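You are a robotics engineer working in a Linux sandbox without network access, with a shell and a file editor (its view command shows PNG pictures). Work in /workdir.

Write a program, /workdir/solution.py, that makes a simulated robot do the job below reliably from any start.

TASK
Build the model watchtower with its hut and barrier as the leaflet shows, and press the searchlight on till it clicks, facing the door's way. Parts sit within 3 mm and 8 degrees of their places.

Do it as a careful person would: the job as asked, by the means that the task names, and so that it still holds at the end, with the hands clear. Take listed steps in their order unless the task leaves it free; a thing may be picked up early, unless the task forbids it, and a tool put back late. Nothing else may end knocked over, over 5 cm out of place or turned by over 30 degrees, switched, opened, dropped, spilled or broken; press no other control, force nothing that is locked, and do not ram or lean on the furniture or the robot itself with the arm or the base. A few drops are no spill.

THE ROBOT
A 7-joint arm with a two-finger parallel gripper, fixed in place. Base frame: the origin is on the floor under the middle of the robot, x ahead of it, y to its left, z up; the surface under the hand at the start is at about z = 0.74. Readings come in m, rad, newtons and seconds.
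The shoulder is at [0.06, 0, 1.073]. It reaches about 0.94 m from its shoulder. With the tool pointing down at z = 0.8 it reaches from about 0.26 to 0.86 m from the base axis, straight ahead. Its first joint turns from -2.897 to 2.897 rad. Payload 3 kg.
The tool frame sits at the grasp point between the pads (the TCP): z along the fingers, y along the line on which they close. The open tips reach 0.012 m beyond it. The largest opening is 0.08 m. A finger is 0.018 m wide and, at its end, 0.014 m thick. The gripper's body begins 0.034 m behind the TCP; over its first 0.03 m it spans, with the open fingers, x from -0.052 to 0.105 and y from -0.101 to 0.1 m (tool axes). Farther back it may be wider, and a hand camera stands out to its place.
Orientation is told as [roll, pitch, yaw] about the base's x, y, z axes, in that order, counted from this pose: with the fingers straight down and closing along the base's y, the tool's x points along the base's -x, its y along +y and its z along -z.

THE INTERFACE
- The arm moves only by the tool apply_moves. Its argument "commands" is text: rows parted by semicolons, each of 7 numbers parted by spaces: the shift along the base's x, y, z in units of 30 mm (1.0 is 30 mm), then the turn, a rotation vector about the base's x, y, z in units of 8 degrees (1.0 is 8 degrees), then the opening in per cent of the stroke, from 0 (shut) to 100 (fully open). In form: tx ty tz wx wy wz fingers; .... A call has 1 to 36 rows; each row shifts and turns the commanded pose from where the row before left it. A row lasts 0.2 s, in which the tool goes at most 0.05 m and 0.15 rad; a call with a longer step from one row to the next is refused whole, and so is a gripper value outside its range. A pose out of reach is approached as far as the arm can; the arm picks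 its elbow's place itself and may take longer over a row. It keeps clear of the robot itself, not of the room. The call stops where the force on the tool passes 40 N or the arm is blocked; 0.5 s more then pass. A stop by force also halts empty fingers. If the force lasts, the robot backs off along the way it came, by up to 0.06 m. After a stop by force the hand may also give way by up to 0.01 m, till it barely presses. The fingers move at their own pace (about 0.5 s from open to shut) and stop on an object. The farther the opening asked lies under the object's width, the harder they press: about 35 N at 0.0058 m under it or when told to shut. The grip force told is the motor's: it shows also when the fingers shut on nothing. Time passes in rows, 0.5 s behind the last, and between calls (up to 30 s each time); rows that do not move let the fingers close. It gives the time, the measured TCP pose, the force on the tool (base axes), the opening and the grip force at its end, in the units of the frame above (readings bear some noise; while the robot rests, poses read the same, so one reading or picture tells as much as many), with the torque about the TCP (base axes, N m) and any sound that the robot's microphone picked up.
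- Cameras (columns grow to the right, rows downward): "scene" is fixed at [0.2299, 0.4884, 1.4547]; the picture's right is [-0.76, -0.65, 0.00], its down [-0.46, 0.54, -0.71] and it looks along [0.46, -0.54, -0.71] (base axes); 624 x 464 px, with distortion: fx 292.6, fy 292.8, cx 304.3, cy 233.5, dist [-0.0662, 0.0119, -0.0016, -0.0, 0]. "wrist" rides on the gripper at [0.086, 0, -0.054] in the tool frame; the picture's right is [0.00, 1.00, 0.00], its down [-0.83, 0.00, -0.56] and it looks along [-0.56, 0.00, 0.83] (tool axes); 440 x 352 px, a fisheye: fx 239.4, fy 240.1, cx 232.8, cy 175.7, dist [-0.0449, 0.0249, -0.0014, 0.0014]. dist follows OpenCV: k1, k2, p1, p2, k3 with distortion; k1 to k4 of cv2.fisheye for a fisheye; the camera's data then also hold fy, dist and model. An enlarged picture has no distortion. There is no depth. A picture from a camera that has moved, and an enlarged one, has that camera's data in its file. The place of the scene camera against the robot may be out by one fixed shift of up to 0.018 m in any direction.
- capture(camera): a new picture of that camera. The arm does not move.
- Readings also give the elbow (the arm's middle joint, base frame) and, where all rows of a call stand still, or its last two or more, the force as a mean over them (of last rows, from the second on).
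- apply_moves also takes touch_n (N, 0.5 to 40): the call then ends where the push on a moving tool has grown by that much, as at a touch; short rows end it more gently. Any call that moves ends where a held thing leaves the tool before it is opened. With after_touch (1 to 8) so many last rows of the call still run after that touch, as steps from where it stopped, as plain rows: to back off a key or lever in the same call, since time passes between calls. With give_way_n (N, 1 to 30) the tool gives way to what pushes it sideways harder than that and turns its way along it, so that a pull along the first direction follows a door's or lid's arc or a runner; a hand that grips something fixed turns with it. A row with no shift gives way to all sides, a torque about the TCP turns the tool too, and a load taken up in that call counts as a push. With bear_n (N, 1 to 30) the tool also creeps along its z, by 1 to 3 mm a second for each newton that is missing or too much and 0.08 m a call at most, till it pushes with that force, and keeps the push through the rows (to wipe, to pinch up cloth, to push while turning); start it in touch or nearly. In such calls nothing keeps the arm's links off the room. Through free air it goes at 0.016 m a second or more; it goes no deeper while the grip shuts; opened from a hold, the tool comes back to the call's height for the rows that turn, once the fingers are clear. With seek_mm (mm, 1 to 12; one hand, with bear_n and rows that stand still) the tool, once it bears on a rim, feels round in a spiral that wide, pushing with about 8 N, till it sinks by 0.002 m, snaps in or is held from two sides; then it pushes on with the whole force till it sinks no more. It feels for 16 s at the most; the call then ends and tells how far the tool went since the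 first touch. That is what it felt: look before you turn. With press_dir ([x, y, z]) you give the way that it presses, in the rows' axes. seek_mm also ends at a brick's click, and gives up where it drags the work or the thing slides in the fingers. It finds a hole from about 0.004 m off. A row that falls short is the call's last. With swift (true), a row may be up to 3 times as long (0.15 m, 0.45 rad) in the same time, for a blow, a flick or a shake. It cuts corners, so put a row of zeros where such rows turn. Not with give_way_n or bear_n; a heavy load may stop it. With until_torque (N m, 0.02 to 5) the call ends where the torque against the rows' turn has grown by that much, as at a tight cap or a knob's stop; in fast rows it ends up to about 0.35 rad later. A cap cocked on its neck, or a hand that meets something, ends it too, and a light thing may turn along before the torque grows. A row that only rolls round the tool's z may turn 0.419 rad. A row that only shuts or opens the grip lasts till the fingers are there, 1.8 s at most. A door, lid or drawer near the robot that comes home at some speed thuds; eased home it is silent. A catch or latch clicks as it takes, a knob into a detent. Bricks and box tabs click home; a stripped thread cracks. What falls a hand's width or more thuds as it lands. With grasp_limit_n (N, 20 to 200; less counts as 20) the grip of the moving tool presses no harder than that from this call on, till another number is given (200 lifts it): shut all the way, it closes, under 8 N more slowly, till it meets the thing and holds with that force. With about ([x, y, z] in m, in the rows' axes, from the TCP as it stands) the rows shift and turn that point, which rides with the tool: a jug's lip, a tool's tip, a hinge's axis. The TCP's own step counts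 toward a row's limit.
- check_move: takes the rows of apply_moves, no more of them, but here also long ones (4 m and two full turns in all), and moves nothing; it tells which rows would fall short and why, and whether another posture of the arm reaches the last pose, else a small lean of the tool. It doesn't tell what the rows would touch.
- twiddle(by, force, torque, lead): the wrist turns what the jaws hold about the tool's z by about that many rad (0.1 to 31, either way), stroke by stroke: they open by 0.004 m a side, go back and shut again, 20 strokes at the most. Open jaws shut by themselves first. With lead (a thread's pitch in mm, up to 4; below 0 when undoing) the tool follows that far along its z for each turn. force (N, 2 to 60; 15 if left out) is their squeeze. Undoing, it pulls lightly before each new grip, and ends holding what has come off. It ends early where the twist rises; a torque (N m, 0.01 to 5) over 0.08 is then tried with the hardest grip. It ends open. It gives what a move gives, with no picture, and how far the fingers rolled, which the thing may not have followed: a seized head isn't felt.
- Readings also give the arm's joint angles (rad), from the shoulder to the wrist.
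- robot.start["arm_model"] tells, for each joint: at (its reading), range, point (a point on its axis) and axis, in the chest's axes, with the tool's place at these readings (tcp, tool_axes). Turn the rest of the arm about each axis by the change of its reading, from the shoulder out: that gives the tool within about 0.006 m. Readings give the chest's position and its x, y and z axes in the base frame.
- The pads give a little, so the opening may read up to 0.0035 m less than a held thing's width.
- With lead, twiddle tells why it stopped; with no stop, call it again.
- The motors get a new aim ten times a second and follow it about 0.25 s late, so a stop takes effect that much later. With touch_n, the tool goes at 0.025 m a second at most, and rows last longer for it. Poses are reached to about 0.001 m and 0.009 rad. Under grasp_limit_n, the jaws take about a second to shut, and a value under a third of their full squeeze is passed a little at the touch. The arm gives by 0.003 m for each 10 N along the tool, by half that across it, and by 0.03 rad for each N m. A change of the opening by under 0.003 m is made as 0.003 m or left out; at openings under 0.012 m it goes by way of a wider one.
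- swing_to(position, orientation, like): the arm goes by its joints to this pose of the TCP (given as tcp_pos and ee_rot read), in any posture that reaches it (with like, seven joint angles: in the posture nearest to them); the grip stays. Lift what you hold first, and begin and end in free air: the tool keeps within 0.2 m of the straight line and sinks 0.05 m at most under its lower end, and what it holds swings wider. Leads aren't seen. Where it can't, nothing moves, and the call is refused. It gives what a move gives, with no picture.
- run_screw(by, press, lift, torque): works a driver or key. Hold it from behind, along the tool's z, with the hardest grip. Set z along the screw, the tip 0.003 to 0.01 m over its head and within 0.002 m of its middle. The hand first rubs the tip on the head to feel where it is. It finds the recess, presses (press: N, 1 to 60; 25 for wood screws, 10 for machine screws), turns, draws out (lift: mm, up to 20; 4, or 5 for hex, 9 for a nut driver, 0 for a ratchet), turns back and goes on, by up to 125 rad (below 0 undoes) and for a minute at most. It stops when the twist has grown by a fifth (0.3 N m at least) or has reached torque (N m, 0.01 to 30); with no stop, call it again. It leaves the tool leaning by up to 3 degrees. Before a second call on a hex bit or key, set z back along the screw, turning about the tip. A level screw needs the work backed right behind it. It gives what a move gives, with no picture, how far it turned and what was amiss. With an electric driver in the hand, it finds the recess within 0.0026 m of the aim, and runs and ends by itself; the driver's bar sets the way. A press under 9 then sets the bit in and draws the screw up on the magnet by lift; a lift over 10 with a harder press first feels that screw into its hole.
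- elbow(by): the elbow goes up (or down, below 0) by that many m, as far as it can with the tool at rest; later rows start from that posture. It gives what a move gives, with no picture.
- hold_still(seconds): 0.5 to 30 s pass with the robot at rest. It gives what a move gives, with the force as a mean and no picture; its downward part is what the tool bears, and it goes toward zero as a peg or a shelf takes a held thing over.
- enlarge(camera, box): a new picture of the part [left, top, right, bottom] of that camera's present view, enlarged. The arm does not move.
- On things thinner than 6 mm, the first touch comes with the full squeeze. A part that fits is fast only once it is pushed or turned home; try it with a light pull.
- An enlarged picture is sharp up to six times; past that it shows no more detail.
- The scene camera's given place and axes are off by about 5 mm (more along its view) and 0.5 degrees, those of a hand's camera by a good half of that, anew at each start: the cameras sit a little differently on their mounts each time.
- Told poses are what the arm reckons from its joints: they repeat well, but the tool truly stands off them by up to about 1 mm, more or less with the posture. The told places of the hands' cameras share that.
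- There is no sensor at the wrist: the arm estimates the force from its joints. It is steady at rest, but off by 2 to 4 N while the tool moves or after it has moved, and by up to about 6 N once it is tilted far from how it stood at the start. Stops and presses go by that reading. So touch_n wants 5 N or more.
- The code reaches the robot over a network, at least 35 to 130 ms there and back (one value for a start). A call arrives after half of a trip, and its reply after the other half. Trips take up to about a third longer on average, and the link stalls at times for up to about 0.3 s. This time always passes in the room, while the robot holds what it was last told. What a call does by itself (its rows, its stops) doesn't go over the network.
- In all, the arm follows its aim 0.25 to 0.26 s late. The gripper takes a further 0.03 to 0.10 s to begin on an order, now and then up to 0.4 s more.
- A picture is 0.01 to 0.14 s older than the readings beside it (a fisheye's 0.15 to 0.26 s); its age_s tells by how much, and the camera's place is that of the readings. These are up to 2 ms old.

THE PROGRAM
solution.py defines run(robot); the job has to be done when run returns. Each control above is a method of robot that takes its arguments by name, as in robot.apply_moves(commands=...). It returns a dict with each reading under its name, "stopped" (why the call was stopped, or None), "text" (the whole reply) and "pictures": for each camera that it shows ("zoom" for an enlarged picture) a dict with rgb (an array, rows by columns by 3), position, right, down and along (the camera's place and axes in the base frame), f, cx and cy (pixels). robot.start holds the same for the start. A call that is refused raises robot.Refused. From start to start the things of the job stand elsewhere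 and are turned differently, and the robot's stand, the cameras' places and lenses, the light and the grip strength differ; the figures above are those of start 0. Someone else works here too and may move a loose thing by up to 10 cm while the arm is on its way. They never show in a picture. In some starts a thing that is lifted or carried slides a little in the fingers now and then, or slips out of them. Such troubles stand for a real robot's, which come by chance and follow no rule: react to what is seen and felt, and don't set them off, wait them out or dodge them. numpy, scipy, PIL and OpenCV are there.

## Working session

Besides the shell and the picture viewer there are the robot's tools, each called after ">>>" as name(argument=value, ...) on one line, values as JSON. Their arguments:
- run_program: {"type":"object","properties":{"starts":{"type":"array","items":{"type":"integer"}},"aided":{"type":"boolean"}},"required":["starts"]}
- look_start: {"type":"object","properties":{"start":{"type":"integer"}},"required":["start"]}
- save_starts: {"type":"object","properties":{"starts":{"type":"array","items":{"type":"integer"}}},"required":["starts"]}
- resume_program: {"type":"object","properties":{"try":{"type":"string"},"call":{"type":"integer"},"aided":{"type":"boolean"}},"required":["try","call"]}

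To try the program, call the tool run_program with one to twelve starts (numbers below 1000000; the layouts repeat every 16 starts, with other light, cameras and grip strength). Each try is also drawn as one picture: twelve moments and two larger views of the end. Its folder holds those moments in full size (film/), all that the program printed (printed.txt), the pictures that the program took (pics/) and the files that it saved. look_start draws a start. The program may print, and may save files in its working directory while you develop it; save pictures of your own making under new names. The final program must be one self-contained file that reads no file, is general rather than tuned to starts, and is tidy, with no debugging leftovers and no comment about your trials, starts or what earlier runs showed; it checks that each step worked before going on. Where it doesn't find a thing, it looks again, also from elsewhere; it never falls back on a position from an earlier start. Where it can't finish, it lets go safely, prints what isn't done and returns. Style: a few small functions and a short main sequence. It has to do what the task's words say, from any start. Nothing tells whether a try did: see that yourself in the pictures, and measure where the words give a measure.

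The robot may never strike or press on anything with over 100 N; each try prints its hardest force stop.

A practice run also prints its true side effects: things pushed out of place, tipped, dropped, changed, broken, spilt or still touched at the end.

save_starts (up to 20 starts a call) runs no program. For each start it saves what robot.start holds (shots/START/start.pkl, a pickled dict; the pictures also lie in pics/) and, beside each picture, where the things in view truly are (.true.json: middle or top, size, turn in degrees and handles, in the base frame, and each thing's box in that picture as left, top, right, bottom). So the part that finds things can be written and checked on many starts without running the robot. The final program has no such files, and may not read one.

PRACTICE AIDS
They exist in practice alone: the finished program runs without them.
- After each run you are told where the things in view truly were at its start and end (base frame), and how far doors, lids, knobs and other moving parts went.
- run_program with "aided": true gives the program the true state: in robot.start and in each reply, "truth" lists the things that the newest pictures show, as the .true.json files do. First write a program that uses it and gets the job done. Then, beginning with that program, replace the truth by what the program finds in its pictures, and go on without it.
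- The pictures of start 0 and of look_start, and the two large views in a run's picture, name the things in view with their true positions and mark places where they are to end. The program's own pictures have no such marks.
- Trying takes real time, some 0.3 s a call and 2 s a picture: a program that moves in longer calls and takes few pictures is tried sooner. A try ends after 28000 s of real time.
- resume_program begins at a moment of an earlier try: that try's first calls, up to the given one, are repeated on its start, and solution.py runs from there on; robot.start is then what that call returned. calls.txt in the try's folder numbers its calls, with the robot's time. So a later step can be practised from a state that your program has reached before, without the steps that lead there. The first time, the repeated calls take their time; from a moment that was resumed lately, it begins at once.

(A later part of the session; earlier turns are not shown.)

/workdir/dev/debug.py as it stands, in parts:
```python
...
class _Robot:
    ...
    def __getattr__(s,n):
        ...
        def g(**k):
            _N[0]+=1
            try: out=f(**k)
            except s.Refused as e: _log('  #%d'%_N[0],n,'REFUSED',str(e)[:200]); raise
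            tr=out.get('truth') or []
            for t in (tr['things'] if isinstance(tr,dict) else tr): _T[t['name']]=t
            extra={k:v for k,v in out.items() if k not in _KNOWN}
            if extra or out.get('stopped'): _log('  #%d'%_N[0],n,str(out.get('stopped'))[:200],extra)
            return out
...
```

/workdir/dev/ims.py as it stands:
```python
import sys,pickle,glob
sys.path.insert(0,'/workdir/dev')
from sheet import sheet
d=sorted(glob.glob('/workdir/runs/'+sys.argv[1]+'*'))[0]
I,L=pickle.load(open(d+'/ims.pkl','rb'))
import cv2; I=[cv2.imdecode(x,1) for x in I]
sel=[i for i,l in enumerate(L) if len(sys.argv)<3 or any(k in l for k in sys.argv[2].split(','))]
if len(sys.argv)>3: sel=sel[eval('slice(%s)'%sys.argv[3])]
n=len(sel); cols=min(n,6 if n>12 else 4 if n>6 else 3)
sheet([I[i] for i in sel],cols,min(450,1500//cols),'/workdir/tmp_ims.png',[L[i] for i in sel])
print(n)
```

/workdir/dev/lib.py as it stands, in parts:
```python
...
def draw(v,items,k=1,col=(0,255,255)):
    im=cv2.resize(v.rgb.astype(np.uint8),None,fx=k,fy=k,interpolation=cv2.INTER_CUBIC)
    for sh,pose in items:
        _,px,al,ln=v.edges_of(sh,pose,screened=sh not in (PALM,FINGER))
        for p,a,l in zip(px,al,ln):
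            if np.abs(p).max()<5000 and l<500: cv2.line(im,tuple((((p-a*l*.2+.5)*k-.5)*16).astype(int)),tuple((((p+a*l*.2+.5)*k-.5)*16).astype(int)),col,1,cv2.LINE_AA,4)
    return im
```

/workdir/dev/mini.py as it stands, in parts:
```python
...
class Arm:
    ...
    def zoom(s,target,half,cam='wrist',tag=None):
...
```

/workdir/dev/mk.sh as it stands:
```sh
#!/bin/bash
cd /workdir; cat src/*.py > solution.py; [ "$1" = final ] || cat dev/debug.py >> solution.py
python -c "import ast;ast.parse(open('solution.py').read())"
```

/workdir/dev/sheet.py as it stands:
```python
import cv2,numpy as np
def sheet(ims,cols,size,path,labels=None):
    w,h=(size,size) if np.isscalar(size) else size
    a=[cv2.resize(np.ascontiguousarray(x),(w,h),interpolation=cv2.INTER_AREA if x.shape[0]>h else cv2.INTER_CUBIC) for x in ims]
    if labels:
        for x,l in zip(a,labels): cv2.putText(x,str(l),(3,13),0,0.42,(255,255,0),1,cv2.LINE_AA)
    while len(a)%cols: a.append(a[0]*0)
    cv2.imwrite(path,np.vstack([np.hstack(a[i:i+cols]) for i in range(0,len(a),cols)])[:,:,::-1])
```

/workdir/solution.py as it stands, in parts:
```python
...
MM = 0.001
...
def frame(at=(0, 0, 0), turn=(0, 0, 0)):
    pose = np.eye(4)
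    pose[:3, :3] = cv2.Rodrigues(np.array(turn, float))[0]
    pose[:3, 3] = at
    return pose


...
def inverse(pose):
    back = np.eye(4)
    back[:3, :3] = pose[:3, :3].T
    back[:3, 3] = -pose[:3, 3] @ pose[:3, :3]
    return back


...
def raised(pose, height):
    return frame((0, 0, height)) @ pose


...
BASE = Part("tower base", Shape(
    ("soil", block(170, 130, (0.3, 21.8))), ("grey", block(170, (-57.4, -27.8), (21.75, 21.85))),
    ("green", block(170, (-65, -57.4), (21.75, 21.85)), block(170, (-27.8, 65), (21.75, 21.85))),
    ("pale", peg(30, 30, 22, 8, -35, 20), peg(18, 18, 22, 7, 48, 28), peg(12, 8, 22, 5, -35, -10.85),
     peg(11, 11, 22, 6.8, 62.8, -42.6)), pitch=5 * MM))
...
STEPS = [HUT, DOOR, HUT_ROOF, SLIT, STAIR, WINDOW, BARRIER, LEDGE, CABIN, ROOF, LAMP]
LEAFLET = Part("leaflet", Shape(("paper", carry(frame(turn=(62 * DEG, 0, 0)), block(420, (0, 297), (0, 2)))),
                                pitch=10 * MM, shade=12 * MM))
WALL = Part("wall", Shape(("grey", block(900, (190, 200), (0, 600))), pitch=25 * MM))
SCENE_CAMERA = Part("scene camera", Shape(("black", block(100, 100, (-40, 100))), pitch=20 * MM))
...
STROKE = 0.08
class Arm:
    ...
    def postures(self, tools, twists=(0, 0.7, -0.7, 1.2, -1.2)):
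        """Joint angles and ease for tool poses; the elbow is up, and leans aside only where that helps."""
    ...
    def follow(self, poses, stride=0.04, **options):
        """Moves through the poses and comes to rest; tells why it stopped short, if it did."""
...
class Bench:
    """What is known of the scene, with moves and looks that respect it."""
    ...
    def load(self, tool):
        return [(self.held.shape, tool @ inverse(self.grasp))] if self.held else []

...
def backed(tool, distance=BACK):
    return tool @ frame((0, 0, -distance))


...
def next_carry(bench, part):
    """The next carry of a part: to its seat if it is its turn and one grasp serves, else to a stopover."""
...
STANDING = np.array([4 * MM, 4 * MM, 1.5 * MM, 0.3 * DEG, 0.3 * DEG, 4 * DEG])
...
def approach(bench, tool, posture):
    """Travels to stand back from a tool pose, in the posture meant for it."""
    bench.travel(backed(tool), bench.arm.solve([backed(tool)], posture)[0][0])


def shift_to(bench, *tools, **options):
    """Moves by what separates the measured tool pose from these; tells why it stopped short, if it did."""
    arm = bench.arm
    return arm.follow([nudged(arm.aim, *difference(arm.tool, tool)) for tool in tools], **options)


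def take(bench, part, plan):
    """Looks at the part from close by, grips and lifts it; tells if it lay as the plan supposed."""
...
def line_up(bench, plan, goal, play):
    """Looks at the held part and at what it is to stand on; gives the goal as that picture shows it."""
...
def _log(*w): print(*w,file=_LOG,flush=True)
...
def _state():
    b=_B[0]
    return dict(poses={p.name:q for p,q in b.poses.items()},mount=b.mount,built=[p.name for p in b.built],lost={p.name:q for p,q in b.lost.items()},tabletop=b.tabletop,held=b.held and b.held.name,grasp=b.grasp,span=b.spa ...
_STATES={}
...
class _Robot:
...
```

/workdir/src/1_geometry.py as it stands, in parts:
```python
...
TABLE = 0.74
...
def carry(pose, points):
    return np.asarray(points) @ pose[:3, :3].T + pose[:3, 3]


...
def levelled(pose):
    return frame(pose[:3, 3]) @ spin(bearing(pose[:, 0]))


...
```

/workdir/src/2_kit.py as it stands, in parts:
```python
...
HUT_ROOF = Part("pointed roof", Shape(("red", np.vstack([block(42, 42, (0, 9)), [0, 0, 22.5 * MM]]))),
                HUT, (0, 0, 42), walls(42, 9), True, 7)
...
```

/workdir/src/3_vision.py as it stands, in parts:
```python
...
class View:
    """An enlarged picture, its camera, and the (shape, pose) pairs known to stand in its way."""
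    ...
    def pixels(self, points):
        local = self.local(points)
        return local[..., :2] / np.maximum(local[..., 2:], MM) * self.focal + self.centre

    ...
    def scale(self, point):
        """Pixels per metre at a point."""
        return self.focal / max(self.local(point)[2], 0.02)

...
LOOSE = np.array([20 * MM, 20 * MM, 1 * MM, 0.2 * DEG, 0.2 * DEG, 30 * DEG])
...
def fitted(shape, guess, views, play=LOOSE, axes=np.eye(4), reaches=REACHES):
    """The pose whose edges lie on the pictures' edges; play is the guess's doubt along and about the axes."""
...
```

```bash
cd /workdir && tail -48 runs/012_start21/log.txt | cut -c1-200; echo; cat runs/012_start35/log.txt | cut -c1-230
```

```text
  #247 enlarge None {'1.87 times; it has an f, cx and cy of its own': ''}
247 438s after window storey [ 0.5 -0.1  0.6] [-0.   0.3  0.4] m0.88/0.54 [574.7 215.2 879.1] T[574 214 878] y-113 t0
247 438s plan striped barrier FINAL grasp [ 5.5  0.  28.8] z[-0.3  0.  -0.9] x[ 0.9 -0.  -0.3] span22 open38/38 goal[639.1 119.2 762. ] up1.0 j3 0.0/0.0 cpu88
  #248 apply_moves None {'mean force': [1.41, 1.05, -0.61], "joints allow a turn about the tool's z of": [4.538, -1.396]}
  #250 apply_moves None {"joints allow a turn about the tool's z of": [4.014, -2.618]}
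  #251 enlarge None {'2.76 times; it has an f, cx and cy of its own': ''}
251 449s take striped barrier [-0.1  1.1 -0.8] [-0.1  0.  -0.1] m0.90/0.30 [759.  139.4 751. ] T[759 137 752] y-96 t0
  #252 apply_moves None {'mean force': [0.82, 0.1, 1.79], "joints allow a turn about the tool's z of": [4.014, -2.618]}
  #253 apply_moves None {"joints allow a turn about the tool's z of": [4.014, -2.618]}
  #254 apply_moves None {'mean force': [0.47, -0.99, 1.57], "joints allow a turn about the tool's z of": [4.014, -2.618]}
254 456s grip -0.9 33.9 [0.6, -0.9, 1.4]
  #255 apply_moves None {"joints allow a turn about the tool's z of": [4.014, -2.618]}
  #256 apply_moves None {"joints allow a turn about the tool's z of": [4.014, -2.618]}
  #258 apply_moves None {"joints allow a turn about the tool's z of": [5.236, -1.571]}
  #259 enlarge None {'1.39 times; it has an f, cx and cy of its own': ''}
259 462s held striped barrier [ 1.6 -0.6  0.3] [-0.1 -0.4  0.3] m0.77/0.20
259 462s support tower base [-0.7  0.3 -0.3] [-0.2  0.2  0.1] m0.81/1.42 [597.6 183.4 754.9] T[598 182 755] y-24 t0
  #260 apply_moves None {"joints allow a turn about the tool's z of": [5.236, -1.571]}
  #261 enlarge None {'1.56 times; it has an f, cx and cy of its own': ''}
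261 466s held striped barrier [0.5 0.  0.3] [-0.1 -0.1  0.1] m0.82/0.19
261 466s support tower base [ 0.3 -0.3  0. ] [0.  0.  0.5] m0.69/0.88 [598.  183.2 755. ] T[598 182 755] y-24 t0
261 466s aim [0.7 0.1 0. ] [ 0.   0.3 -0. ]
  #262 apply_moves stopped in row 8: the force on the tool changed by as much as was asked; the commanded pose now lies on the row's line, as far along as the tool got {"joints allow a turn about the 
262 468s down stopped in row 8: the force on the tool  [-0.   0.7  6.2] [-0.3  0.5  0.1] [1.1, 1.8, 2.5]
  #263 apply_moves None {"joints allow a turn about the tool's z of": [5.236, -1.571]}
  #265 enlarge None {'1.37 times; it has an f, cx and cy of its own': ''}
265 471s held striped barrier [-0.   0.1 -0.3] [0.1 0.1 0.1] m0.77/0.19
265 471s support tower base [-0.3 -0.3 -0.2] [-0.1  0.1  0.1] m0.81/1.45 [598.  182.8 754.9] T[598 182 755] y-24 t0
  #266 apply_moves None {"joints allow a turn about the tool's z of": [5.236, -1.571]}
  #267 enlarge None {'1.56 times; it has an f, cx and cy of its own': ''}
267 475s held striped barrier [-1.   0.1 -0.3] [ 0.1  0.2 -0.1] m0.84/0.19
267 475s support tower base [-0.   0.   0.2] [-0.   0.   0.4] m0.66/0.90 [598.  182.8 755.2] T[598 182 755] y-24 t0
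267 475s aim [0.7 0.1 0.1] [-0.1 -0.   0.3]
  #268 apply_moves stopped in row 7: the force on the tool changed by as much as was asked; the commanded pose now lies on the row's line, as far along as the tool got {"joints allow a turn about the 
268 478s down stopped in row 7: the force on the tool  [-0.6  0.1  6.2] [ 0.1  0.3 -0.4] [-0.4, 0.3, 1.7]
  #269 apply_moves None {"joints allow a turn about the tool's z of": [5.236, -1.571]}
  #271 enlarge None {'1.39 times; it has an f, cx and cy of its own': ''}
271 480s held striped barrier [ 1.3 -0.3  0.5] [-0.2 -0.4  0. ] m0.80/0.19
271 480s support tower base [-0.  -0.2 -0.6] [-0.2  0.1 -0. ] m0.84/1.43 [598.2 183.1 754.5] T[598 182 755] y-24 t0
  #272 apply_moves None {"joints allow a turn about the tool's z of": [5.236, -1.571]}
  #273 enlarge None {'1.54 times; it has an f, cx and cy of its own': ''}
273 484s held striped barrier [-0.8  0.6 -0. ] [ 0.1  0.2 -0.1] m0.84/0.19
273 484s support tower base [0.  0.1 0.4] [-0.   0.   0.5] m0.70/0.89 [598.2 183.2 755.1] T[598 182 755] y-24 t0
273 484s aim [1.9 0.5 0.2] [0.3 0.2 0.8]
  #274 apply_moves stopped in row 8: the force on the tool changed by as much as was asked; the commanded pose now lies on the row's line, as far along as the tool got {"joints allow a turn about the 
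274 486s down stopped in row 8: the force on the tool  [ 0.9 -0.2  7. ] [0.1 0.1 0.2] [1.7, 0.7, 1.8]
  #275 apply_moves None {"joints allow a turn about the tool's z of": [5.236, -1.571]}
275 488s TROUBLE the striped barrier does not go down

  #1 enlarge None {'0.90 times; it has an f, cx and cy of its own': ''}
  #2 apply_moves None {"joints allow a turn about the tool's z of": [2.443, -3.84]}
  #4 enlarge None {'1.90 times; it has an f, cx and cy of its own': ''}
  #6 enlarge None {'1.08 times; it has an f, cx and cy of its own': ''}
  #9 enlarge None {'1.92 times; it has an f, cx and cy of its own': ''}
  #11 enlarge None {'2.11 times; it has an f, cx and cy of its own': ''}
  #14 enlarge None {'1.57 times; it has an f, cx and cy of its own': ''}
  #17 enlarge None {'1.92 times; it has an f, cx and cy of its own': ''}
  #19 enlarge None {'1.75 times; it has an f, cx and cy of its own': ''}
  #21 enlarge None {'1.92 times; it has an f, cx and cy of its own': ''}
  #25 enlarge None {'1.47 times; it has an f, cx and cy of its own': ''}
  #27 enlarge None {'3.02 times; it has an f, cx and cy of its own': ''}
  #31 enlarge None {'5.91 times; it has an f, cx and cy of its own': ''}
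  #35 enlarge None {'3.00 times; it has an f, cx and cy of its own': ''}
  #38 enlarge None {'4.07 times; it has an f, cx and cy of its own': ''}
  #41 enlarge None {'3.03 times; it has an f, cx and cy of its own': ''}
  #44 enlarge None {'4.55 times; it has an f, cx and cy of its own': ''}
  #47 enlarge None {'3.02 times; it has an f, cx and cy of its own': ''}
  #50 enlarge None {'3.90 times; it has an f, cx and cy of its own': ''}
  #54 enlarge None {'3.02 times; it has an f, cx and cy of its own': ''}
  #58 enlarge None {'3.90 times; it has an f, cx and cy of its own': ''}
  #62 enlarge None {'3.02 times; it has an f, cx and cy of its own': ''}
  #66 enlarge None {'3.91 times; it has an f, cx and cy of its own': ''}
  #70 enlarge None {'3.03 times; it has an f, cx and cy of its own': ''}
  #74 enlarge None {'3.86 times; it has an f, cx and cy of its own': ''}
  #77 enlarge None {'3.00 times; it has an f, cx and cy of its own': ''}
  #80 enlarge None {'4.78 times; it has an f, cx and cy of its own': ''}
  #82 enlarge None {'4.78 times; it has an f, cx and cy of its own': ''}
  #84 enlarge None {'3.03 times; it has an f, cx and cy of its own': ''}
  #87 enlarge None {'4.84 times; it has an f, cx and cy of its own': ''}
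  #89 enlarge None {'3.03 times; it has an f, cx and cy of its own': ''}
  #92 enlarge None {'5.91 times; it has an f, cx and cy of its own': ''}
  #95 enlarge None {'1.48 times; it has an f, cx and cy of its own': ''}
  #97 enlarge None {'1.48 times; it has an f, cx and cy of its own': ''}
  #99 enlarge None {'1.48 times; it has an f, cx and cy of its own': ''}
  #101 enlarge None {'3.03 times; it has an f, cx and cy of its own': ''}
  #104 enlarge None {'4.03 times; it has an f, cx and cy of its own': ''}
  #107 enlarge None {'1.47 times; it has an f, cx and cy of its own': ''}
  #109 enlarge None {'3.00 times; it has an f, cx and cy of its own': ''}
  #112 enlarge None {'4.21 times; it has an f, cx and cy of its own': ''}
112 195s survey mount [ 0.9 -0.2 -0.8] [-0.4  0.2  0.1] missing []
112 195s plan sentry hut FINAL grasp [ 0.   0.  36.5] z[ 0.  0. -1.] x[-0. -1.  0.] span34 open50/50 goal[679.7  69.9 762. ] up1.0 j3 -0.0/-0.0 cpu53
  #113 apply_moves None {'mean force': [-0.13, 0.89, -0.07], "joints allow a turn about the tool's z of": [3.491, -2.967]}
  #115 enlarge None {'2.71 times; it has an f, cx and cy of its own': ''}
115 207s take sentry hut [-0.1 -0.8  0.4] [ 0.  -0.   0.1] m0.87/0.43 [779.6 282.4 765.5] T[779 283 764] y-66 t0
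  #116 apply_moves None {'mean force': [-0.54, 0.9, 0.87], "joints allow a turn about the tool's z of": [2.269, -3.84]}
  #117 apply_moves None {"joints allow a turn about the tool's z of": [2.269, -3.84]}
  #118 apply_moves None {'mean force': [-0.42, -0.31, 1.83], "joints allow a turn about the tool's z of": [2.269, -3.84]}
118 213s grip -0.7 29.1 [-0.4, -0.2, 1.9]
  #119 apply_moves None {"joints allow a turn about the tool's z of": [2.269, -3.84]}
  #120 apply_moves None {"joints allow a turn about the tool's z of": [2.269, -3.84]}
  #122 enlarge None {'1.22 times; it has an f, cx and cy of its own': ''}
122 218s held sentry hut [ 1.  -1.2  0.1] [ 0.2 -0.4  0.1] m0.75/0.38
122 218s support tower base [-0.7 -1.2 -0.5] [-0.3 -0.   0. ] m0.79/2.04 [652.6 117.7 754.7] T[652 120 755] y-92 t0
  #123 apply_moves None {"joints allow a turn about the tool's z of": [2.443, -4.363]}
  #124 enlarge None {'1.48 times; it has an f, cx and cy of its own': ''}
124 222s held sentry hut [ 0.2  0.  -0.1] [-0.1  0.1  0. ] m0.83/0.38
124 222s support tower base [0.1 0.7 0.3] [-0.   0.   0.1] m0.94/0.55 [652.7 118.5 755.4] T[652 120 755] y-92 t0
124 222s aim [-0.3  0.2  0.4] [-0.1  0.1  0. ]
  #125 apply_moves None {"joints allow a turn about the tool's z of": [2.443, -4.363]}
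125 224s down None [ 0.8 -0.2  0.7] [-0.1  0.1 -0. ] [-1.2, -0.6, 4.7]
  #126 apply_moves None {'mean force': [0.29, 0.17, 0.25], "joints allow a turn about the tool's z of": [2.443, -4.363]}
  #127 apply_moves None {"joints allow a turn about the tool's z of": [2.443, -4.363]}
  #128 apply_moves None {'mean force': [-0.57, -0.28, -0.68], "joints allow a turn about the tool's z of": [2.443, -4.363]}
  #129 enlarge None {'2.20 times; it has an f, cx and cy of its own': ''}
129 228s after sentry hut [-0.2 -0.3  0.4] [-0.  -0.6  0.1] m0.83/0.43 [679.2  69.7 786.9] T[678  71 786] y-92 t0
129 228s plan door storey FINAL grasp [ 0.   0.  41.7] z[ 0.  0. -1.] x[ 1. -0.  0.] span44 open60/60 goal[674.4 153.2 762. ] up1.0 j3 -0.0/-0.0 cpu56
  #130 apply_moves None {'mean force': [-0.53, -0.29, -0.71], "joints allow a turn about the tool's z of": [2.443, -4.363]}
  #133 enlarge None {'2.26 times; it has an f, cx and cy of its own': ''}
133 236s take door storey [ 4.2 -3.7  0. ] [ 0.   0.  -0.6] m0.16/0.53 [731.9 -33.8 770.6] T[788 -42 770] y-69 t0
133 236s TROUBLE the door storey is not where it was
  #136 enlarge None {'1.47 times; it has an f, cx and cy of its own': ''}
  #138 enlarge None {'3.00 times; it has an f, cx and cy of its own': ''}
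  #141 enlarge None {'3.90 times; it has an f, cx and cy of its own': ''}
141 252s plan door storey FINAL grasp [ 0.   0.  41.7] z[ 0.  0. -1.] x[-0. -1.  0.] span44 open60/60 goal[674.4 153.2 762. ] up1.0 j3 -0.0/-0.0 cpu63
  #142 apply_moves None {'mean force': [-1.08, 0.77, 0.19], "joints allow a turn about the tool's z of": [3.665, -2.967]}
  #144 enlarge None {'2.26 times; it has an f, cx and cy of its own': ''}
144 258s take door storey [-1.1 -0.4  1.2] [ 0.  -0.1  0.1] m0.88/0.57 [789.4 -42.6 771. ] T[788 -42 770] y-69 t0
  #145 apply_moves None {'mean force': [-0.89, 0.65, 0.69], "joints allow a turn about the tool's z of": [2.793, -3.491]}
  #146 apply_moves None {"joints allow a turn about the tool's z of": [2.793, -3.491]}
  #147 apply_moves None {'mean force': [-0.68, 0.35, 0.04], "joints allow a turn about the tool's z of": [2.793, -3.491]}
147 263s grip 0.1 31.3 [-0.7, 0.4, 0.1]
  #148 apply_moves None {"joints allow a turn about the tool's z of": [2.793, -3.491]}
  #149 apply_moves None {"joints allow a turn about the tool's z of": [2.793, -3.491]}
  #151 enlarge None {'1.14 times; it has an f, cx and cy of its own': ''}
151 267s held door storey [-0.1 -1.3  1. ] [0.2 0.2 0.4] m0.86/0.53
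151 267s support tower base [-0.5 -0.4 -1. ] [ 0.  -0.   0.1] m0.77/2.62 [652.8 118.4 754.1] T[652 120 755] y-92 t0
  #152 apply_moves None {"joints allow a turn about the tool's z of": [2.269, -4.538]}
  #153 enlarge None {'1.32 times; it has an f, cx and cy of its own': ''}
153 271s held door storey [-0.3 -0.1 -0.2] [-0.1 -0.   0.1] m0.85/0.53
153 271s support tower base [0.6 0.4 0.5] [ 0.  -0.  -0.1] m0.88/0.63 [653.3 118.7 754.7] T[652 120 755] y-92 t0
153 271s aim [ 0.4 -0.2  0.2] [-0.1  0.  -0.4]
  #154 apply_moves stopped in row 11: the force on the tool changed by as much as was asked; the commanded pose now lies on the row's line, as far along as the tool got {"joints allow a turn about the tool's z of": [2.269, -4.538]
154 274s down stopped in row 11: the force on the tool [-0.4 -0.3  1. ] [ 0.  -0.  -0.1] [-1.3, 0.6, 0.1]
  #155 apply_moves None {'mean force': [-0.94, 0.62, -0.06], "joints allow a turn about the tool's z of": [2.269, -4.538]}
  #156 apply_moves None {"joints allow a turn about the tool's z of": [2.269, -4.538]}
  #157 apply_moves None {'mean force': [0.12, 0.98, 0.04], "joints allow a turn about the tool's z of": [2.269, -4.538]}
  #158 enlarge None {'1.88 times; it has an f, cx and cy of its own': ''}
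158 278s after door storey [ 0.1 -0.6  0.5] [ 0.1 -0.3 -0.1] m0.81/0.57 [674.3 152.5 792.5] T[674 154 792] y-92 t0
158 278s plan pointed roof FINAL grasp [ 0.   0.  13.5] z[ 0.  0. -1.] x[-0. -1.  0.] span42 open58/58 goal[679.7  69.9 804. ] up1.0 j3 -0.0/-0.0 cpu71
  #159 apply_moves None {'mean force': [0.12, 0.99, 0.07], "joints allow a turn about the tool's z of": [2.269, -4.538]}
  #163 apply_moves None {"joints allow a turn about the tool's z of": [5.76, -0.873]}
  #164 enlarge None {'2.69 times; it has an f, cx and cy of its own': ''}
164 294s take pointed roof [ 0.8 -0.3  0.4] [-0.   0.1 -0. ] m0.83/0.31 [ 756.3 -134.7  753.5] T[ 755 -134  751] y-11 t0
  #165 apply_moves None {'mean force': [-0.39, 0.06, 0.94], "joints allow a turn about the tool's z of": [5.76, -0.873]}
  #166 apply_moves None {"joints allow a turn about the tool's z of": [5.76, -0.873]}
  #167 apply_moves None {'mean force': [-0.54, -0.07, 1.48], "joints allow a turn about the tool's z of": [5.76, -0.873]}
167 300s grip -0.7 29.0 [-0.5, -0.2, 1.5]
  #168 apply_moves None {"joints allow a turn about the tool's z of": [5.76, -0.873]}
  #169 apply_moves None {"joints allow a turn about the tool's z of": [5.76, -0.873]}
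  #171 enlarge None {'1.13 times; it has an f, cx and cy of its own': ''}
171 304s held pointed roof [ 0.2 -0.9  0.2] [-0.  -0.2 -0.1] m0.84/0.23
171 304s support sentry hut [-0.5  0.4 -0.1] [-0.   0.  -0.2] m0.73/0.40 [679.3  70.3 786.4] T[678  71 786] y-92 t0
  #172 apply_moves None {"joints allow a turn about the tool's z of": [5.76, -1.222]}
  #173 enlarge None {'1.41 times; it has an f, cx and cy of its own': ''}
173 307s held pointed roof [ 0.1 -0.1  0.3] [0.1 0.1 0.1] m0.85/0.23
173 307s support sentry hut [-0.2  0.1  0.1] [-0.  0. -0.] m0.89/0.18 [679.1  70.4 786.5] T[678  71 786] y-92 t0
173 307s aim [ 0.1  0.6 -0.1] [ 0.2 -0.1 -0.1]
  #174 apply_moves None {"joints allow a turn about the tool's z of": [5.76, -1.222]}
174 310s down fell short [1.1 0.1 2.1] [ 0.1 -0.2  0.1] [0.3, 0.2, 9.2]
  #175 apply_moves None {'mean force': [0.42, 0.6, 0.9], "joints allow a turn about the tool's z of": [5.76, -1.222]}
  #176 apply_moves None {"joints allow a turn about the tool's z of": [5.585, -1.222]}
176 313s TROUBLE the arm stopped: fell short
176 313s plan pointed roof FINAL grasp [0. 0. 6.] z[ 0.  0. -1.] x[-0. -1.  0.] span42 open58/58 goal[679.7  69.9 804. ] up1.0 j3 -0.0/-0.0 cpu74
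  #177 apply_moves None {'mean force': [-0.89, 0.21, 0.35], "joints allow a turn about the tool's z of": [5.585, -1.222]}
  #179 enlarge None {'2.54 times; it has an f, cx and cy of its own': ''}
179 317s take pointed roof [-0.3  0.2  1.9] [-0.   0.1  0.1] m0.80/0.31 [679.4  70.2 817.1] T[678  71 815] y-2 t0
  #180 apply_moves None {'mean force': [-1.06, 0.51, 0.54], "joints allow a turn about the tool's z of": [5.585, -1.222]}
  #181 apply_moves None {"joints allow a turn about the tool's z of": [5.76, -1.222]}
  #182 apply_moves None {'mean force': [0.55, -0.25, -0.16], "joints allow a turn about the tool's z of": [5.76, -1.222]}
182 323s grip -0.7 29.0 [0.5, -0.3, -0.1]
  #183 apply_moves None {"joints allow a turn about the tool's z of": [5.585, -1.222]}
  #185 enlarge None {'1.04 times; it has an f, cx and cy of its own': ''}
185 325s held pointed roof [ 0.8 -0.1  1.9] [0. 0. 0.] m0.85/0.23
185 325s support sentry hut [-0.3  0.5 -0. ] [-0.   0.   0.2] m0.77/0.40 [679.5  70.4 786.5] T[678  70 786] y-92 t0
  #186 apply_moves None {"joints allow a turn about the tool's z of": [5.76, -1.222]}
  #187 enlarge None {'1.34 times; it has an f, cx and cy of its own': ''}
187 329s held pointed roof [0.2 0.1 0.5] [-0.  -0.1  0.1] m0.84/0.24
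187 329s support sentry hut [-0.5 -0.1  0.1] [-0.  -0.  -0.1] m0.90/0.19 [679.   70.3 786.6] T[678  70 786] y-92 t0
187 329s aim [-0.5 -1.   0.1] [-0.   0.1 -0.1]
  #188 apply_moves stopped in row 7: the force on the tool changed by as much as was asked; the commanded pose now lies on the row's line, as far along as the tool got {"joints allow a turn about the tool's z of": [5.76, -1.222], 
188 331s down stopped in row 7: the force on the tool  [-0.1 -0.1  9.1] [ 0.  -0.5  0.1] [-0.5, 0.6, -1.9]
  #189 apply_moves None {"joints allow a turn about the tool's z of": [5.585, -1.222]}
  #191 enlarge None {'1.04 times; it has an f, cx and cy of its own': ''}
191 334s held pointed roof [-0.3 -0.4 -0.5] [ 0.  -0.1 -0. ] m0.84/0.23
191 334s support sentry hut [-1.1 -0.1 -0.3] [-0.1  0.1  0.3] m0.74/0.37 [678.7  69.9 786.2] T[678  70 786] y-92 t0
  #192 apply_moves None {"joints allow a turn about the tool's z of": [5.76, -1.222]}
  #193 enlarge None {'1.34 times; it has an f, cx and cy of its own': ''}
193 337s held pointed roof [0.1 0.2 0. ] [0.  0.1 0.1] m0.83/0.23
193 337s support sentry hut [-0.   0.1  0.1] [-0.  -0.  -0.1] m0.87/0.16 [678.7  69.9 786.3] T[678  70 786] y-92 t0
193 337s aim [-0.2 -0.2 -0.5] [-0.1 -0.  -0. ]
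  #194 apply_moves None {"joints allow a turn about the tool's z of": [5.76, -1.222]}
194 340s down fell short [ 1.2 -0.2  2.1] [-0.1 -0.4  0. ] [1.8, 0.1, 7.8]
  #195 apply_moves None {'mean force': [0.33, 0.49, 0.44], "joints allow a turn about the tool's z of": [5.76, -1.222]}
  #196 apply_moves None {"joints allow a turn about the tool's z of": [5.585, -1.222]}
196 343s TROUBLE the arm stopped: fell short
```

```bash
cd /workdir && sed -i "s/extra={k:v for k,v in out.items() if k not in _KNOWN}/extra={k:v for k,v in out.items() if k not in _KNOWN and not any(x in k for x in ('times;','joints allow','mean force'))}/; s/str(out.get('stopped'))\[:200\],extra/str(out.get('stopped'))[:110],extra or ''/" dev/debug.py && grep -E " (down|aim) " runs/012_start21/log.txt | cut -c1-140 | head -14; python dev/ims.py 012_start21 251,259,261,265,267,273; cat dev/fitdims.py | head -70
```

```text
133 248s aim [1.1 0.4 0.4] [-0.3  0.2  0. ]
134 251s down None [0.2 0.1 0.2] [ 0.1  0.3 -0. ] [-0.8, -0.3, 6.3]
152 280s aim [-0.5  0.4 -0.7] [-0.   0.   0.9]
153 283s down None [0.6 0.1 0.3] [ 0.  -0.1  0.1] [1.4, 0.6, 6.0]
173 318s aim [0.5 1.5 0.1] [-0.3  0.2  0.2]
174 320s down stopped in row 7: the force on the tool  [1.1 0.6 9. ] [-0.   0.3 -0.2] [1.4, 0.8, 2.4]
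179 327s aim [1.1 0.4 0.3] [-0.5  0.3  0.1]
180 330s down None [ 0.2 -0.2  2. ] [ 0.2 -0.4 -0.1] [-1.7, -0.6, 7.6]
197 354s aim [ 0.3 -0.6 -0.3] [ 0.2 -0.3  0. ]
198 357s down None [ 0.5 -0.3  0.6] [ 0.1  0.1 -0.1] [-0.3, 0.9, 6.1]
218 392s aim [-0.5  0.5 -0.3] [0.3 0.  0.2]
219 394s down stopped in row 9: the force on the tool  [-0.1  0.3  0.5] [0.1 0.3 0.3] [0.0, 0.4, 1.2]
242 430s aim [ 0.2 -0.6  0.8] [-0.2 -0.1  0.3]
243 433s down None [-0.1 -0.3  0.7] [-0.  -0.1  0.3] [0.6, 0.6, 5.7]
11
import sys,pickle; sys.path.insert(0,'dev')
from sheet import *
exec(open('src/1_geometry.py').read()+open('src/3_vision.py').read())
Shape.shade=0
def peg(w,d,z,h,c,x=0,y=0): return np.vstack([block(w,d,(z,z+h-c)),block(w-2*c,d-2*c,(z+h-c,z+h))])+[x*MM,y*MM,0]
def pane(half,x,z): return block(x,(-half-0.05,-half+1),z)
def storey(p,extra): return Shape(('pale',block(p['w'],p['w'],(0,p['h'])),peg(p['pw'],p['pw'],p['h'],p['top']-p['h'],p['c'])),*extra)
def drum(prof,z): return carry(frame((0,0,z*MM),(np.pi/2,0,0)),lathe(prof))
M={
'door storey':(dict(w=44,h=52,pw=30,top=60,c=2,dw=19,d0=17,d1=48),lambda p:storey(p,[('red',pane(p['w']/2,p['dw'],(p['d0'],p['d1'])))])),
'slit storey':(dict(w=44,h=38,pw=30,top=46,c=2,a=4,b=14,d0=19.5,d1=22.5),lambda p:storey(p,[('dark',*all_round(pane(p['w']/2,(p['a'],p['b']),(p['d0'],p['d1']))),*all_round(pane(p['w']/2,(-p['b'],-p['a']),(p['d0'],p['d1']))))])),
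'window storey':(dict(w=44,h=45,pw=30,top=53,c=2,dw=16.5,d0=16,d1=33.5),lambda p:storey(p,[('dark',*all_round(pane(p['w']/2,p['dw'],(p['d0'],p['d1']))))])),
'lookout cabin':(dict(w=54,h=36,pw=30,top=44,c=2,dw=10,s=12,d0=13,d1=30),lambda p:storey(p,[('dark',*[q for k in (-1.5,-.5,.5,1.5) for q in all_round(pane(p['w']/2,(k*p['s']-p['dw']/2,k*p['s']+p['dw']/2),(p['d0'],p['d1'])))])])),
'tower ledge':(dict(w=58,h=14,pw=30,top=22,c=2),lambda p:storey(p,[])),
'sentry hut':(dict(w=34,h=42,pw=18,top=49,c=2,dw=16,d1=34,ww=14,w0=21,w1=33),lambda p:storey(p,[('red',pane(p['w']/2,p['dw'],(0,p['d1']))),('dark',*all_round(pane(p['w']/2,p['ww'],(p['w0'],p['w1'])),(1,2,3)))])),
'pointed roof':(dict(w=42,h=9,top=23),lambda p:Shape(('red',np.vstack([block(p['w'],p['w'],(0,p['h'])),[0,0,p['top']*MM]])))),
'railed roof':(dict(w=58,h=13,r=25.3,t=1.4,top=24,pr=2.2,ph=19,pc=1),lambda p:Shape(('dark',block(p['w'],p['w'],(0,p['h'])),*all_round(block(2*p['r']+p['t'],(p['r']-p['t']/2,p['r']+p['t']/2),(p['top']-p['t'],p['top']))),*all_round(block((p['r']-p['t']/2,p['r']+p['t']/2),(p['r']-p['t']/2,p['r']+p['t']/2),(p['h'],p['top']-p['t'])))),('yellow',lathe([(p['pr'],p['h']),(p['pr'],p['ph']-p['pc']),(p['pr']-p['pc']*.7,p['ph'])])))),
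'door stair':(dict(w=24,w1=23,w3=23,h1=6,h2=12,h3=18,a=-12,b=-4,c=4,d=12),lambda p:Shape(('pale',block(p['w1'],(p['a'],p['b']),(0,p['h1'])),block(p['w'],(p['b'],p['d']),(0,p['h2'])),block(p['w3'],(p['c'],p['d']),(p['h2'],p['h3']))))),
'striped barrier':(dict(w=22,h=24,t=4,a0=18,a1=22,end=-65,l0=-62,l1=-57,lw=5),lambda p:Shape(('pale',block(p['w'],p['w'],(0,p['h']))),('red',*[block((p['end']+(-11-p['end'])*k/6,p['end']+(-11-p['end'])*(k+1)/6),p['t'],(p['a0'],p['a1'])) for k in range(6)]),('dark',block((p['l0'],p['l1']),p['lw'],(0,p['a0']))))),
'searchlight':(dict(fr=10,fh=8,sr=3.5,z=28,r=10,f=11,b=-7,b2=-11.5,br=6,c=1,lr=8,hr=2.5),lambda p:Shape(('dark',lathe([(p['fr'],0),(p['fr'],p['fh'])]),lathe([(p['sr'],p['fh']),(p['sr'],p['z'])]),lathe([(p['hr'],-.05),(p['hr'],1)])),('pale',drum([(p['br'],p['b2']),(p['r'],p['b']),(p['r'],p['f']-p['c']),(p['r']-p['c'],p['f'])],p['z'])),('yellow',drum([(p['lr'],p['f']-1),(p['lr'],p['f']+.05)],p['z'])))),
'tower base':(dict(w=170,d=130,h=22,tx=-35,ty=20,tw=30,th=8,hx=50,hy=28,hw=18,hh=7,sx=-35,sy=-11,sw=12,sd=8,sh=5,bx=64,by=-43,bw=11,bh=6,c=2,c2=1.5,r0=-58,r1=-28),lambda p:Shape(('green',block(p['w'],p['d'],(0,p['h']))),('grey',block(p['w'],(p['r0'],p['r1']),(p['h']-1,p['h']+.05))),('pale',peg(p['tw'],p['tw'],p['h'],p['th'],p['c'],p['tx'],p['ty']),peg(p['hw'],p['hw'],p['h'],p['hh'],p['c'],p['hx'],p['hy']),peg(p['sw'],p['sd'],p['h'],p['sh'],p['c2'],p['sx'],p['sy']),peg(p['bw'],p['bw'],p['h'],p['bh'],p['c2'],p['bx'],p['by'])))),
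}
def draw(v,sh,pose,k=1):
    im=cv2.resize(v.rgb.astype(np.uint8),None,fx=k,fy=k,interpolation=cv2.INTER_CUBIC)
    _,px,al,ln=v.edges_of(sh,pose)
    for p,a,l in zip(px,al,ln):
        cv2.line(im,tuple((((p-a*l*.25+.5)*k-.5)*16).astype(int)),tuple((((p+a*l*.25+.5)*k-.5)*16).astype(int)),(0,255,255),1,cv2.LINE_AA,4)
    return im
def strength(sh,views,poses):
    s=0
    for v,pose in zip(views,poses):
        pts,px,al,ln=v.edges_of(sh,pose)
        n=al@[[0,1],[-1,0]]; taps=np.linspace(-.4,.4,5)[:,None]*(al*ln[:,None])[:,None]
        g=np.linalg.norm((sample(v.tone,px[:,None]+taps+n[:,None]*.8)-sample(v.tone,px[:,None]+taps-n[:,None]*.8)).mean(1),axis=1)
        s+=np.sum((np.sqrt(g)-0.2)*ln)
    return s
if __name__=='__main__':
  for n in sys.argv[1:]:
    n=[k for k in M if n in k][0]
    L=pickle.load(open('runs/005_start12/log.pkl' if n=='tower base' else 'runs/004_start14/log.pkl','rb'))
    t=[t for e in L for t in e['truth'] if t['name']==n][0]
    E=[e for e in L if e['tag']==n]
    if n!='tower base': E=E[1:] if n not in ('door storey','searchlight','door stair','lookout cabin','railed roof','sentry hut') else E
    V=[View(e['pic']) for e in E]
    p,mk=M[n]; sh=mk(p)
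    g=frame(t['centre'][:2]+[.74],(0,0,t['yaw']*DEG))
    if n=='striped barrier': g=g@frame((.027,0,0))
    if n=='searchlight': g=frame((.421,.164,.75))@spin(72*DEG)@frame(turn=(0,-np.pi/2,0))@frame((0,0,-.019))
    free=np.array([.02,.02,.02,.01,.01,.3]) if n!='searchlight' else np.array([.02,.02,.02,.1,.1,.3])
    P=[fitted(sh,g,[v],play=np.array([.003,.003,.003,.002,.002,.1]),reaches=np.r_[.005,.005,.004,.004,REACHES]) for v in V]
    for it in range(3):
        for k in p:
            if k in ('w','d') and n!='door stair' or (k=='fr'): continue
            c=p[k]+np.arange(-5,6)*[.3,.15,.1][it]; s=[]
            for x in c:
                try: s.append(strength(mk({**p,k:x}),V,P))
                except Exception: s.append(-1e9)
            p[k]=round(float(c[np.argmax(s)]),2)
        sh=mk(p); P=[fitted(sh,q,[v],play=free,reaches=REACHES[3:]) for v,q in zip(V,P)]
    print(n,p); sys.stdout.flush()
    pickle.dump([draw(v,sh,q) for v,q in zip(V,P)],open('tmp/fit_%s.pkl'%n.replace(' ','_'),'wb'))
```

View /workdir/tmp_ims.png

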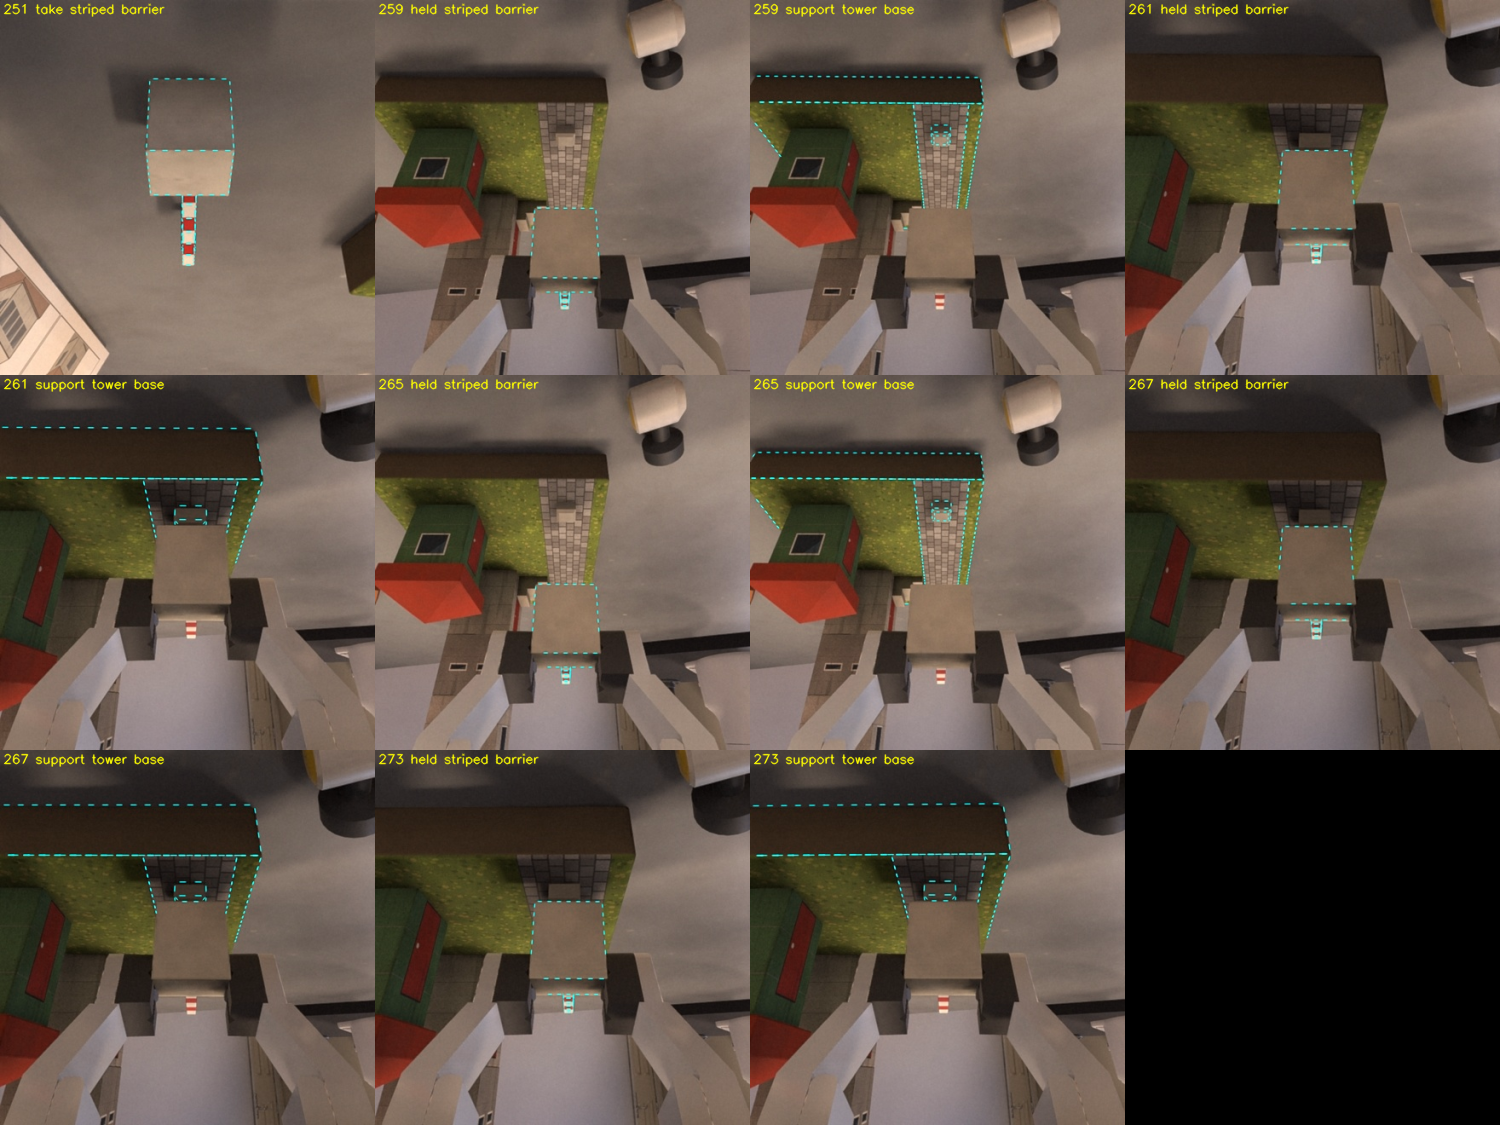

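```bash
cd /workdir && cat > dev/resume.py <<'E'

def _resumed(robot):
    import glob
    name,call=open('/workdir/dev/resume.txt').read().split()[:2]
    d=_pickle.load(open(glob.glob('/workdir/runs/'+name+'*')[0]+'/states.pkl','rb')); s=d['states'][int(call)]
    r=_Robot(robot); now=r.start; r.start=d['start']; b=Bench(r); _N[0]=int(call)
    A={p.name:p for p in STEPS+[BASE,LEAFLET,WALL,SCENE_CAMERA]}
    b.arm.state=now; b.arm.aim=b.arm.tool; b.arm.opening=min(STROKE,b.arm.width+0.001) if not s['held'] else s['span']-0.01
    b.poses={A[n]:p for n,p in s['poses'].items()}; b.mount=s['mount']; b.built=[A[n] for n in s['built']]; b.lost={A[n]:p for n,p in s['lost'].items()}
    b.tabletop=s['tabletop']; b.held=s['held'] and A[s['held']]; b.grasp=s['grasp']; b.span=s['span']
    return b,d['start']
def run(robot):
    b,start=_resumed(robot)
    try: _go(b)
    except Exception: _log(_tb.format_exc()); _SUM.append('EXC '+_tb.format_exc()[-120:])
    finally:
        print('built',len(b.built)-1,_SUM)
        _STATES[_N[0]]=_state()
        _pickle.dump((_IMS,_LAB),open('ims.pkl','wb')); _pickle.dump(dict(states=_STATES,start=start,truth=_T),open('states.pkl','wb'))
def _go(b): work(b)
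E
cat > dev/x_probe.py <<'E'
def _go(b):
    arm=b.arm; part=[p for p in STEPS if p not in b.built][0]
    plan=next_carry(b,part); take(b,part,plan); g0=b.grasp
    hover=part.peg_height+3*MM
    approach(b, raised(plan.goal, hover) @ b.grasp, plan.postures[1])
    goal=line_up(b,plan,plan.goal,STANDING)
    above = raised(goal, hover + 8 * MM) @ b.grasp
    shift_to(b, backed(above, 0.02), above, raised(above, -8 * MM), stride=5 * MM, touch_n=12)
    goal=line_up(b,plan,goal,STANDING/3)
    _log('kin goal vs vision goal (part axes)',(inverse(goal@b.grasp@inverse(g0))@plan.goal)[:3,3]/MM, 'held',(b.grasp@inverse(g0))[:3,3]/MM)
    for dx,dy in [(0,0),(-1,0),(1,0),(-2,0),(2,0),(-3,0),(3,0),(0,1),(0,-1),(0,2),(0,-2)]:
        tool=goal@frame((dx*MM,dy*MM,0))@b.grasp
        shift_to(b,raised(tool,hover-1*MM),stride=3*MM); shift_to(b,raised(tool,hover-1*MM))
        st=shift_to(b,raised(tool,-2*MM),stride=1.5*MM,touch_n=10)
        _log('probe',dx,dy,bool(st),(inverse(goal)@arm.tool@inverse(b.grasp))[:3,3]/MM,arm.state['contact_force'])
        arm.follow([raised(arm.aim,hover-(arm.tool[2,3]-tool[2,3]))],stride=3*MM)
    line_up(b,plan,goal,STANDING/3)
E
echo "012_start21 247" > dev/resume.txt; dev/mk.sh; cat dev/resume.py dev/x_probe.py >> solution.py
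```

```text
(no output)
```

>>> resume_program(try="012_start21", call=247, aided=true)

```text
start 21: the program ran to its end; ended at 525 s after 59 calls; force stops 0; side effects: tower barrier is still touched; picture: runs/013_start21/film.png
truly, at the start (base frame, m): tower base middle [0.598, 0.182, 0.755], turned -24.0 degrees; door storey middle [0.661, -0.003, 0.77], turned 12.0 degrees; slit storey middle [0.423, 0.261, 0.763], turned -128.0 degrees; window storey middle [0.618, -0.113, 0.766], turned -104.0 degrees; tower ledge middle [0.598, 0.387, 0.751], turned -57.0 degrees; lookout cabin middle [0.563, 0.498, 0.762], turned 91.0 degrees; railed roof middle [0.524, -0.099, 0.752], turned 80.0 degrees; door stair middle [0.572, 0.313, 0.749], turned -117.0 degrees; sentry hut middle [0.801, 0.426, 0.764], turned 103.0 degrees; pointed roof middle [0.57, -0.013, 0.751], turned 52.0 degrees; striped barrier middle [0.759, 0.137, 0.752], turned -96.0 degrees; searchlight middle [0.665, 0.06, 0.75], turned -73.0 degrees
truly, at the end (base frame, m): tower base middle [0.597, 0.182, 0.755], turned -24.0 degrees; door storey middle [0.573, 0.215, 0.792], turned -24.0 degrees; slit storey middle [0.573, 0.215, 0.837], turned -114.0 degrees; window storey middle [0.573, 0.215, 0.878], turned -114.0 degrees; tower ledge middle [0.598, 0.387, 0.751], turned -57.0 degrees; lookout cabin middle [0.563, 0.498, 0.762], turned 91.0 degrees; railed roof middle [0.524, -0.099, 0.752], turned 80.0 degrees; door stair middle [0.559, 0.183, 0.771], turned -24.0 degrees; sentry hut middle [0.653, 0.189, 0.786], turned -24.0 degrees; pointed roof middle [0.653, 0.189, 0.815], turned -24.0 degrees; striped barrier middle [0.613, 0.126, 0.784], turned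 -23.0 degrees; searchlight middle [0.665, 0.06, 0.75], turned -73.0 degrees; leaflet middle [0.926, 0.13, 0.873], turned -89.0 degrees
built 6 []
```

```bash
cd /workdir && grep -v "  #" runs/013_start21/log.txt | cut -c1-150
```

```text
251 449s take striped barrier [ 0.2  1.1 -0.7] [-0.1  0.  -0.2] m0.89/0.30 [759.2 139.4 751.1] T[759 137 752] y-96 t0
254 455s grip -0.9 34.1 [0.0, 0.1, 2.1]
259 461s held striped barrier [1.4 0.4 0.2] [-0.1 -0.4  0.2] m0.76/0.18
259 461s support tower base [-0.7  0.1 -0.4] [-0.1  0.2  0.1] m0.85/1.42 [597.6 183.2 754.8] T[598 182 755] y-24 t0
261 465s held striped barrier [ 0.9 -0.1  0.1] [-0.2 -0.2  0.1] m0.84/0.19
261 465s support tower base [ 0.3 -0.4  0.2] [-0.   0.   0.5] m0.75/0.88 [597.9 182.9 754.9] T[598 182 755] y-24 t0
kin goal vs vision goal (part axes) [1.7 0.9 0.6] held [-2.  -1.1 -0.4]
probe 0 0 True [-0.2  0.5  6.4] [-1.4, 0.8, 2.2]
probe -1 0 False [-0.9  0.8  0.5] [-2.1, 1.6, 6.5]
probe 1 0 True [1.4 0.4 7.1] [-0.5, 1.5, 2.0]
probe -2 0 False [-1.1  0.2  0.2] [-0.3, 0.9, 7.2]
probe 2 0 True [2.3 0.6 7. ] [0.1, 1.7, 0.8]
probe -3 0 False [-1.8 -0.3  0.2] [3.9, 0.5, 6.0]
probe 3 0 True [ 3.4 -0.1  6.9] [-0.3, 2.1, 2.3]
probe 0 1 True [0.  0.8 7.1] [1.0, 1.6, 3.9]
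probe 0 -1 True [ 0.3 -1.3  6.9] [0.4, 1.1, 2.9]
probe 0 2 True [0.8 2.6 6.9] [0.2, 0.5, 2.1]
probe 0 -2 True [ 0.5 -2.   7.1] [-0.3, 0.5, 3.1]
306 525s held striped barrier [ 0.1 -0.2  0.2] [0.  0.1 0.3] m0.83/0.19
306 525s support tower base [-0.5 -0.1  0.2] [ 0.  -0.  -0.5] m0.64/0.86 [597.4 182.8 755.2] T[597 182 755] y-24 t0
```

```bash
cd /workdir && ls runs/012_start35/pics | head -8; cat runs/012_start35/pics/$(ls runs/012_start35/pics | grep zoom.json | sed -n 20p); cat >> dev/lib.py <<'E'

def run_dir(name): return sorted(glob.glob('/workdir/runs/'+name+'*'))[0]
def run_states(name): return pickle.load(open(run_dir(name)+'/states.pkl','rb'))
def run_views(name,mount=None):
    out={}
    if mount is None: mount=list(run_states(name)['states'].values())[-1]['mount']
    for f in sorted(glob.glob(run_dir(name)+'/pics/*zoom.png')):
        j=json.load(open(f[:-4]+'.json')); out[int(os.path.basename(f).split('_')[0])]=(f,j,mount)
    return out
def load_view(e):
    f,j,mount=e; p={k:np.array(v) if isinstance(v,list) else v for k,v in j.items()}; p['rgb']=cv2.imread(f)[:,:,::-1]
    return View(p,mount)
E
```

```text
000_scene.json
000_scene.png
000_wrist.json
000_wrist.png
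001_zoom.json
001_zoom.png
004_zoom.json
004_zoom.png
{"position": [0.5954, 0.0896, 0.9659], "right": [-0.9944, 0.1057, 0.0016], "down": [0.0741, 0.6863, 0.7235], "along": [0.0753, 0.7195, -0.6904], "f": 934.4, "cx": 223.4, "cy": 330.3, "age_s": 0.193}
```

```bash
cd /workdir && cat > dev/r1.py <<'E'
from lib import *
ims=[];labs=[]
for name in ('012_start35','012_start21'):
    S=run_states(name)['states']; s=S[min(S)]; pose=s['poses']['pointed roof']; print(pose[:3,3]); pose=levelled(raised(pose,TABLE-pose[2,3]))
    V=run_views(name)
    for n,e in V.items():
        if n>min(S): break
        v=load_view(e); m=carry(pose,HUT_ROOF.shape.middle); px=v.pixels(m[None])[0]
        if v.scale(m)>2500 and np.abs(px-v.size/2).max()<120:
            p=fitted(HUT_ROOF.shape,pose,[v],LOOSE*[1,1,.01,1,1,1]); im=draw(v,[(HUT_ROOF.shape,p)],3); r=int(0.036*v.scale(m)*3); c=(px*3).astype(int)
            ims.append(cv2.getRectSubPix(im,(2*r,2*r),tuple(map(float,c)))); labs.append(name+' %d'%n)
sheet(ims[:4],2,600,'/workdir/tmp_ims.png',labs)
E
python dev/r1.py
```

```text
[ 0.75551375 -0.13441148  0.74189089]
[ 0.57117248 -0.01185145  0.7410494 ]
```

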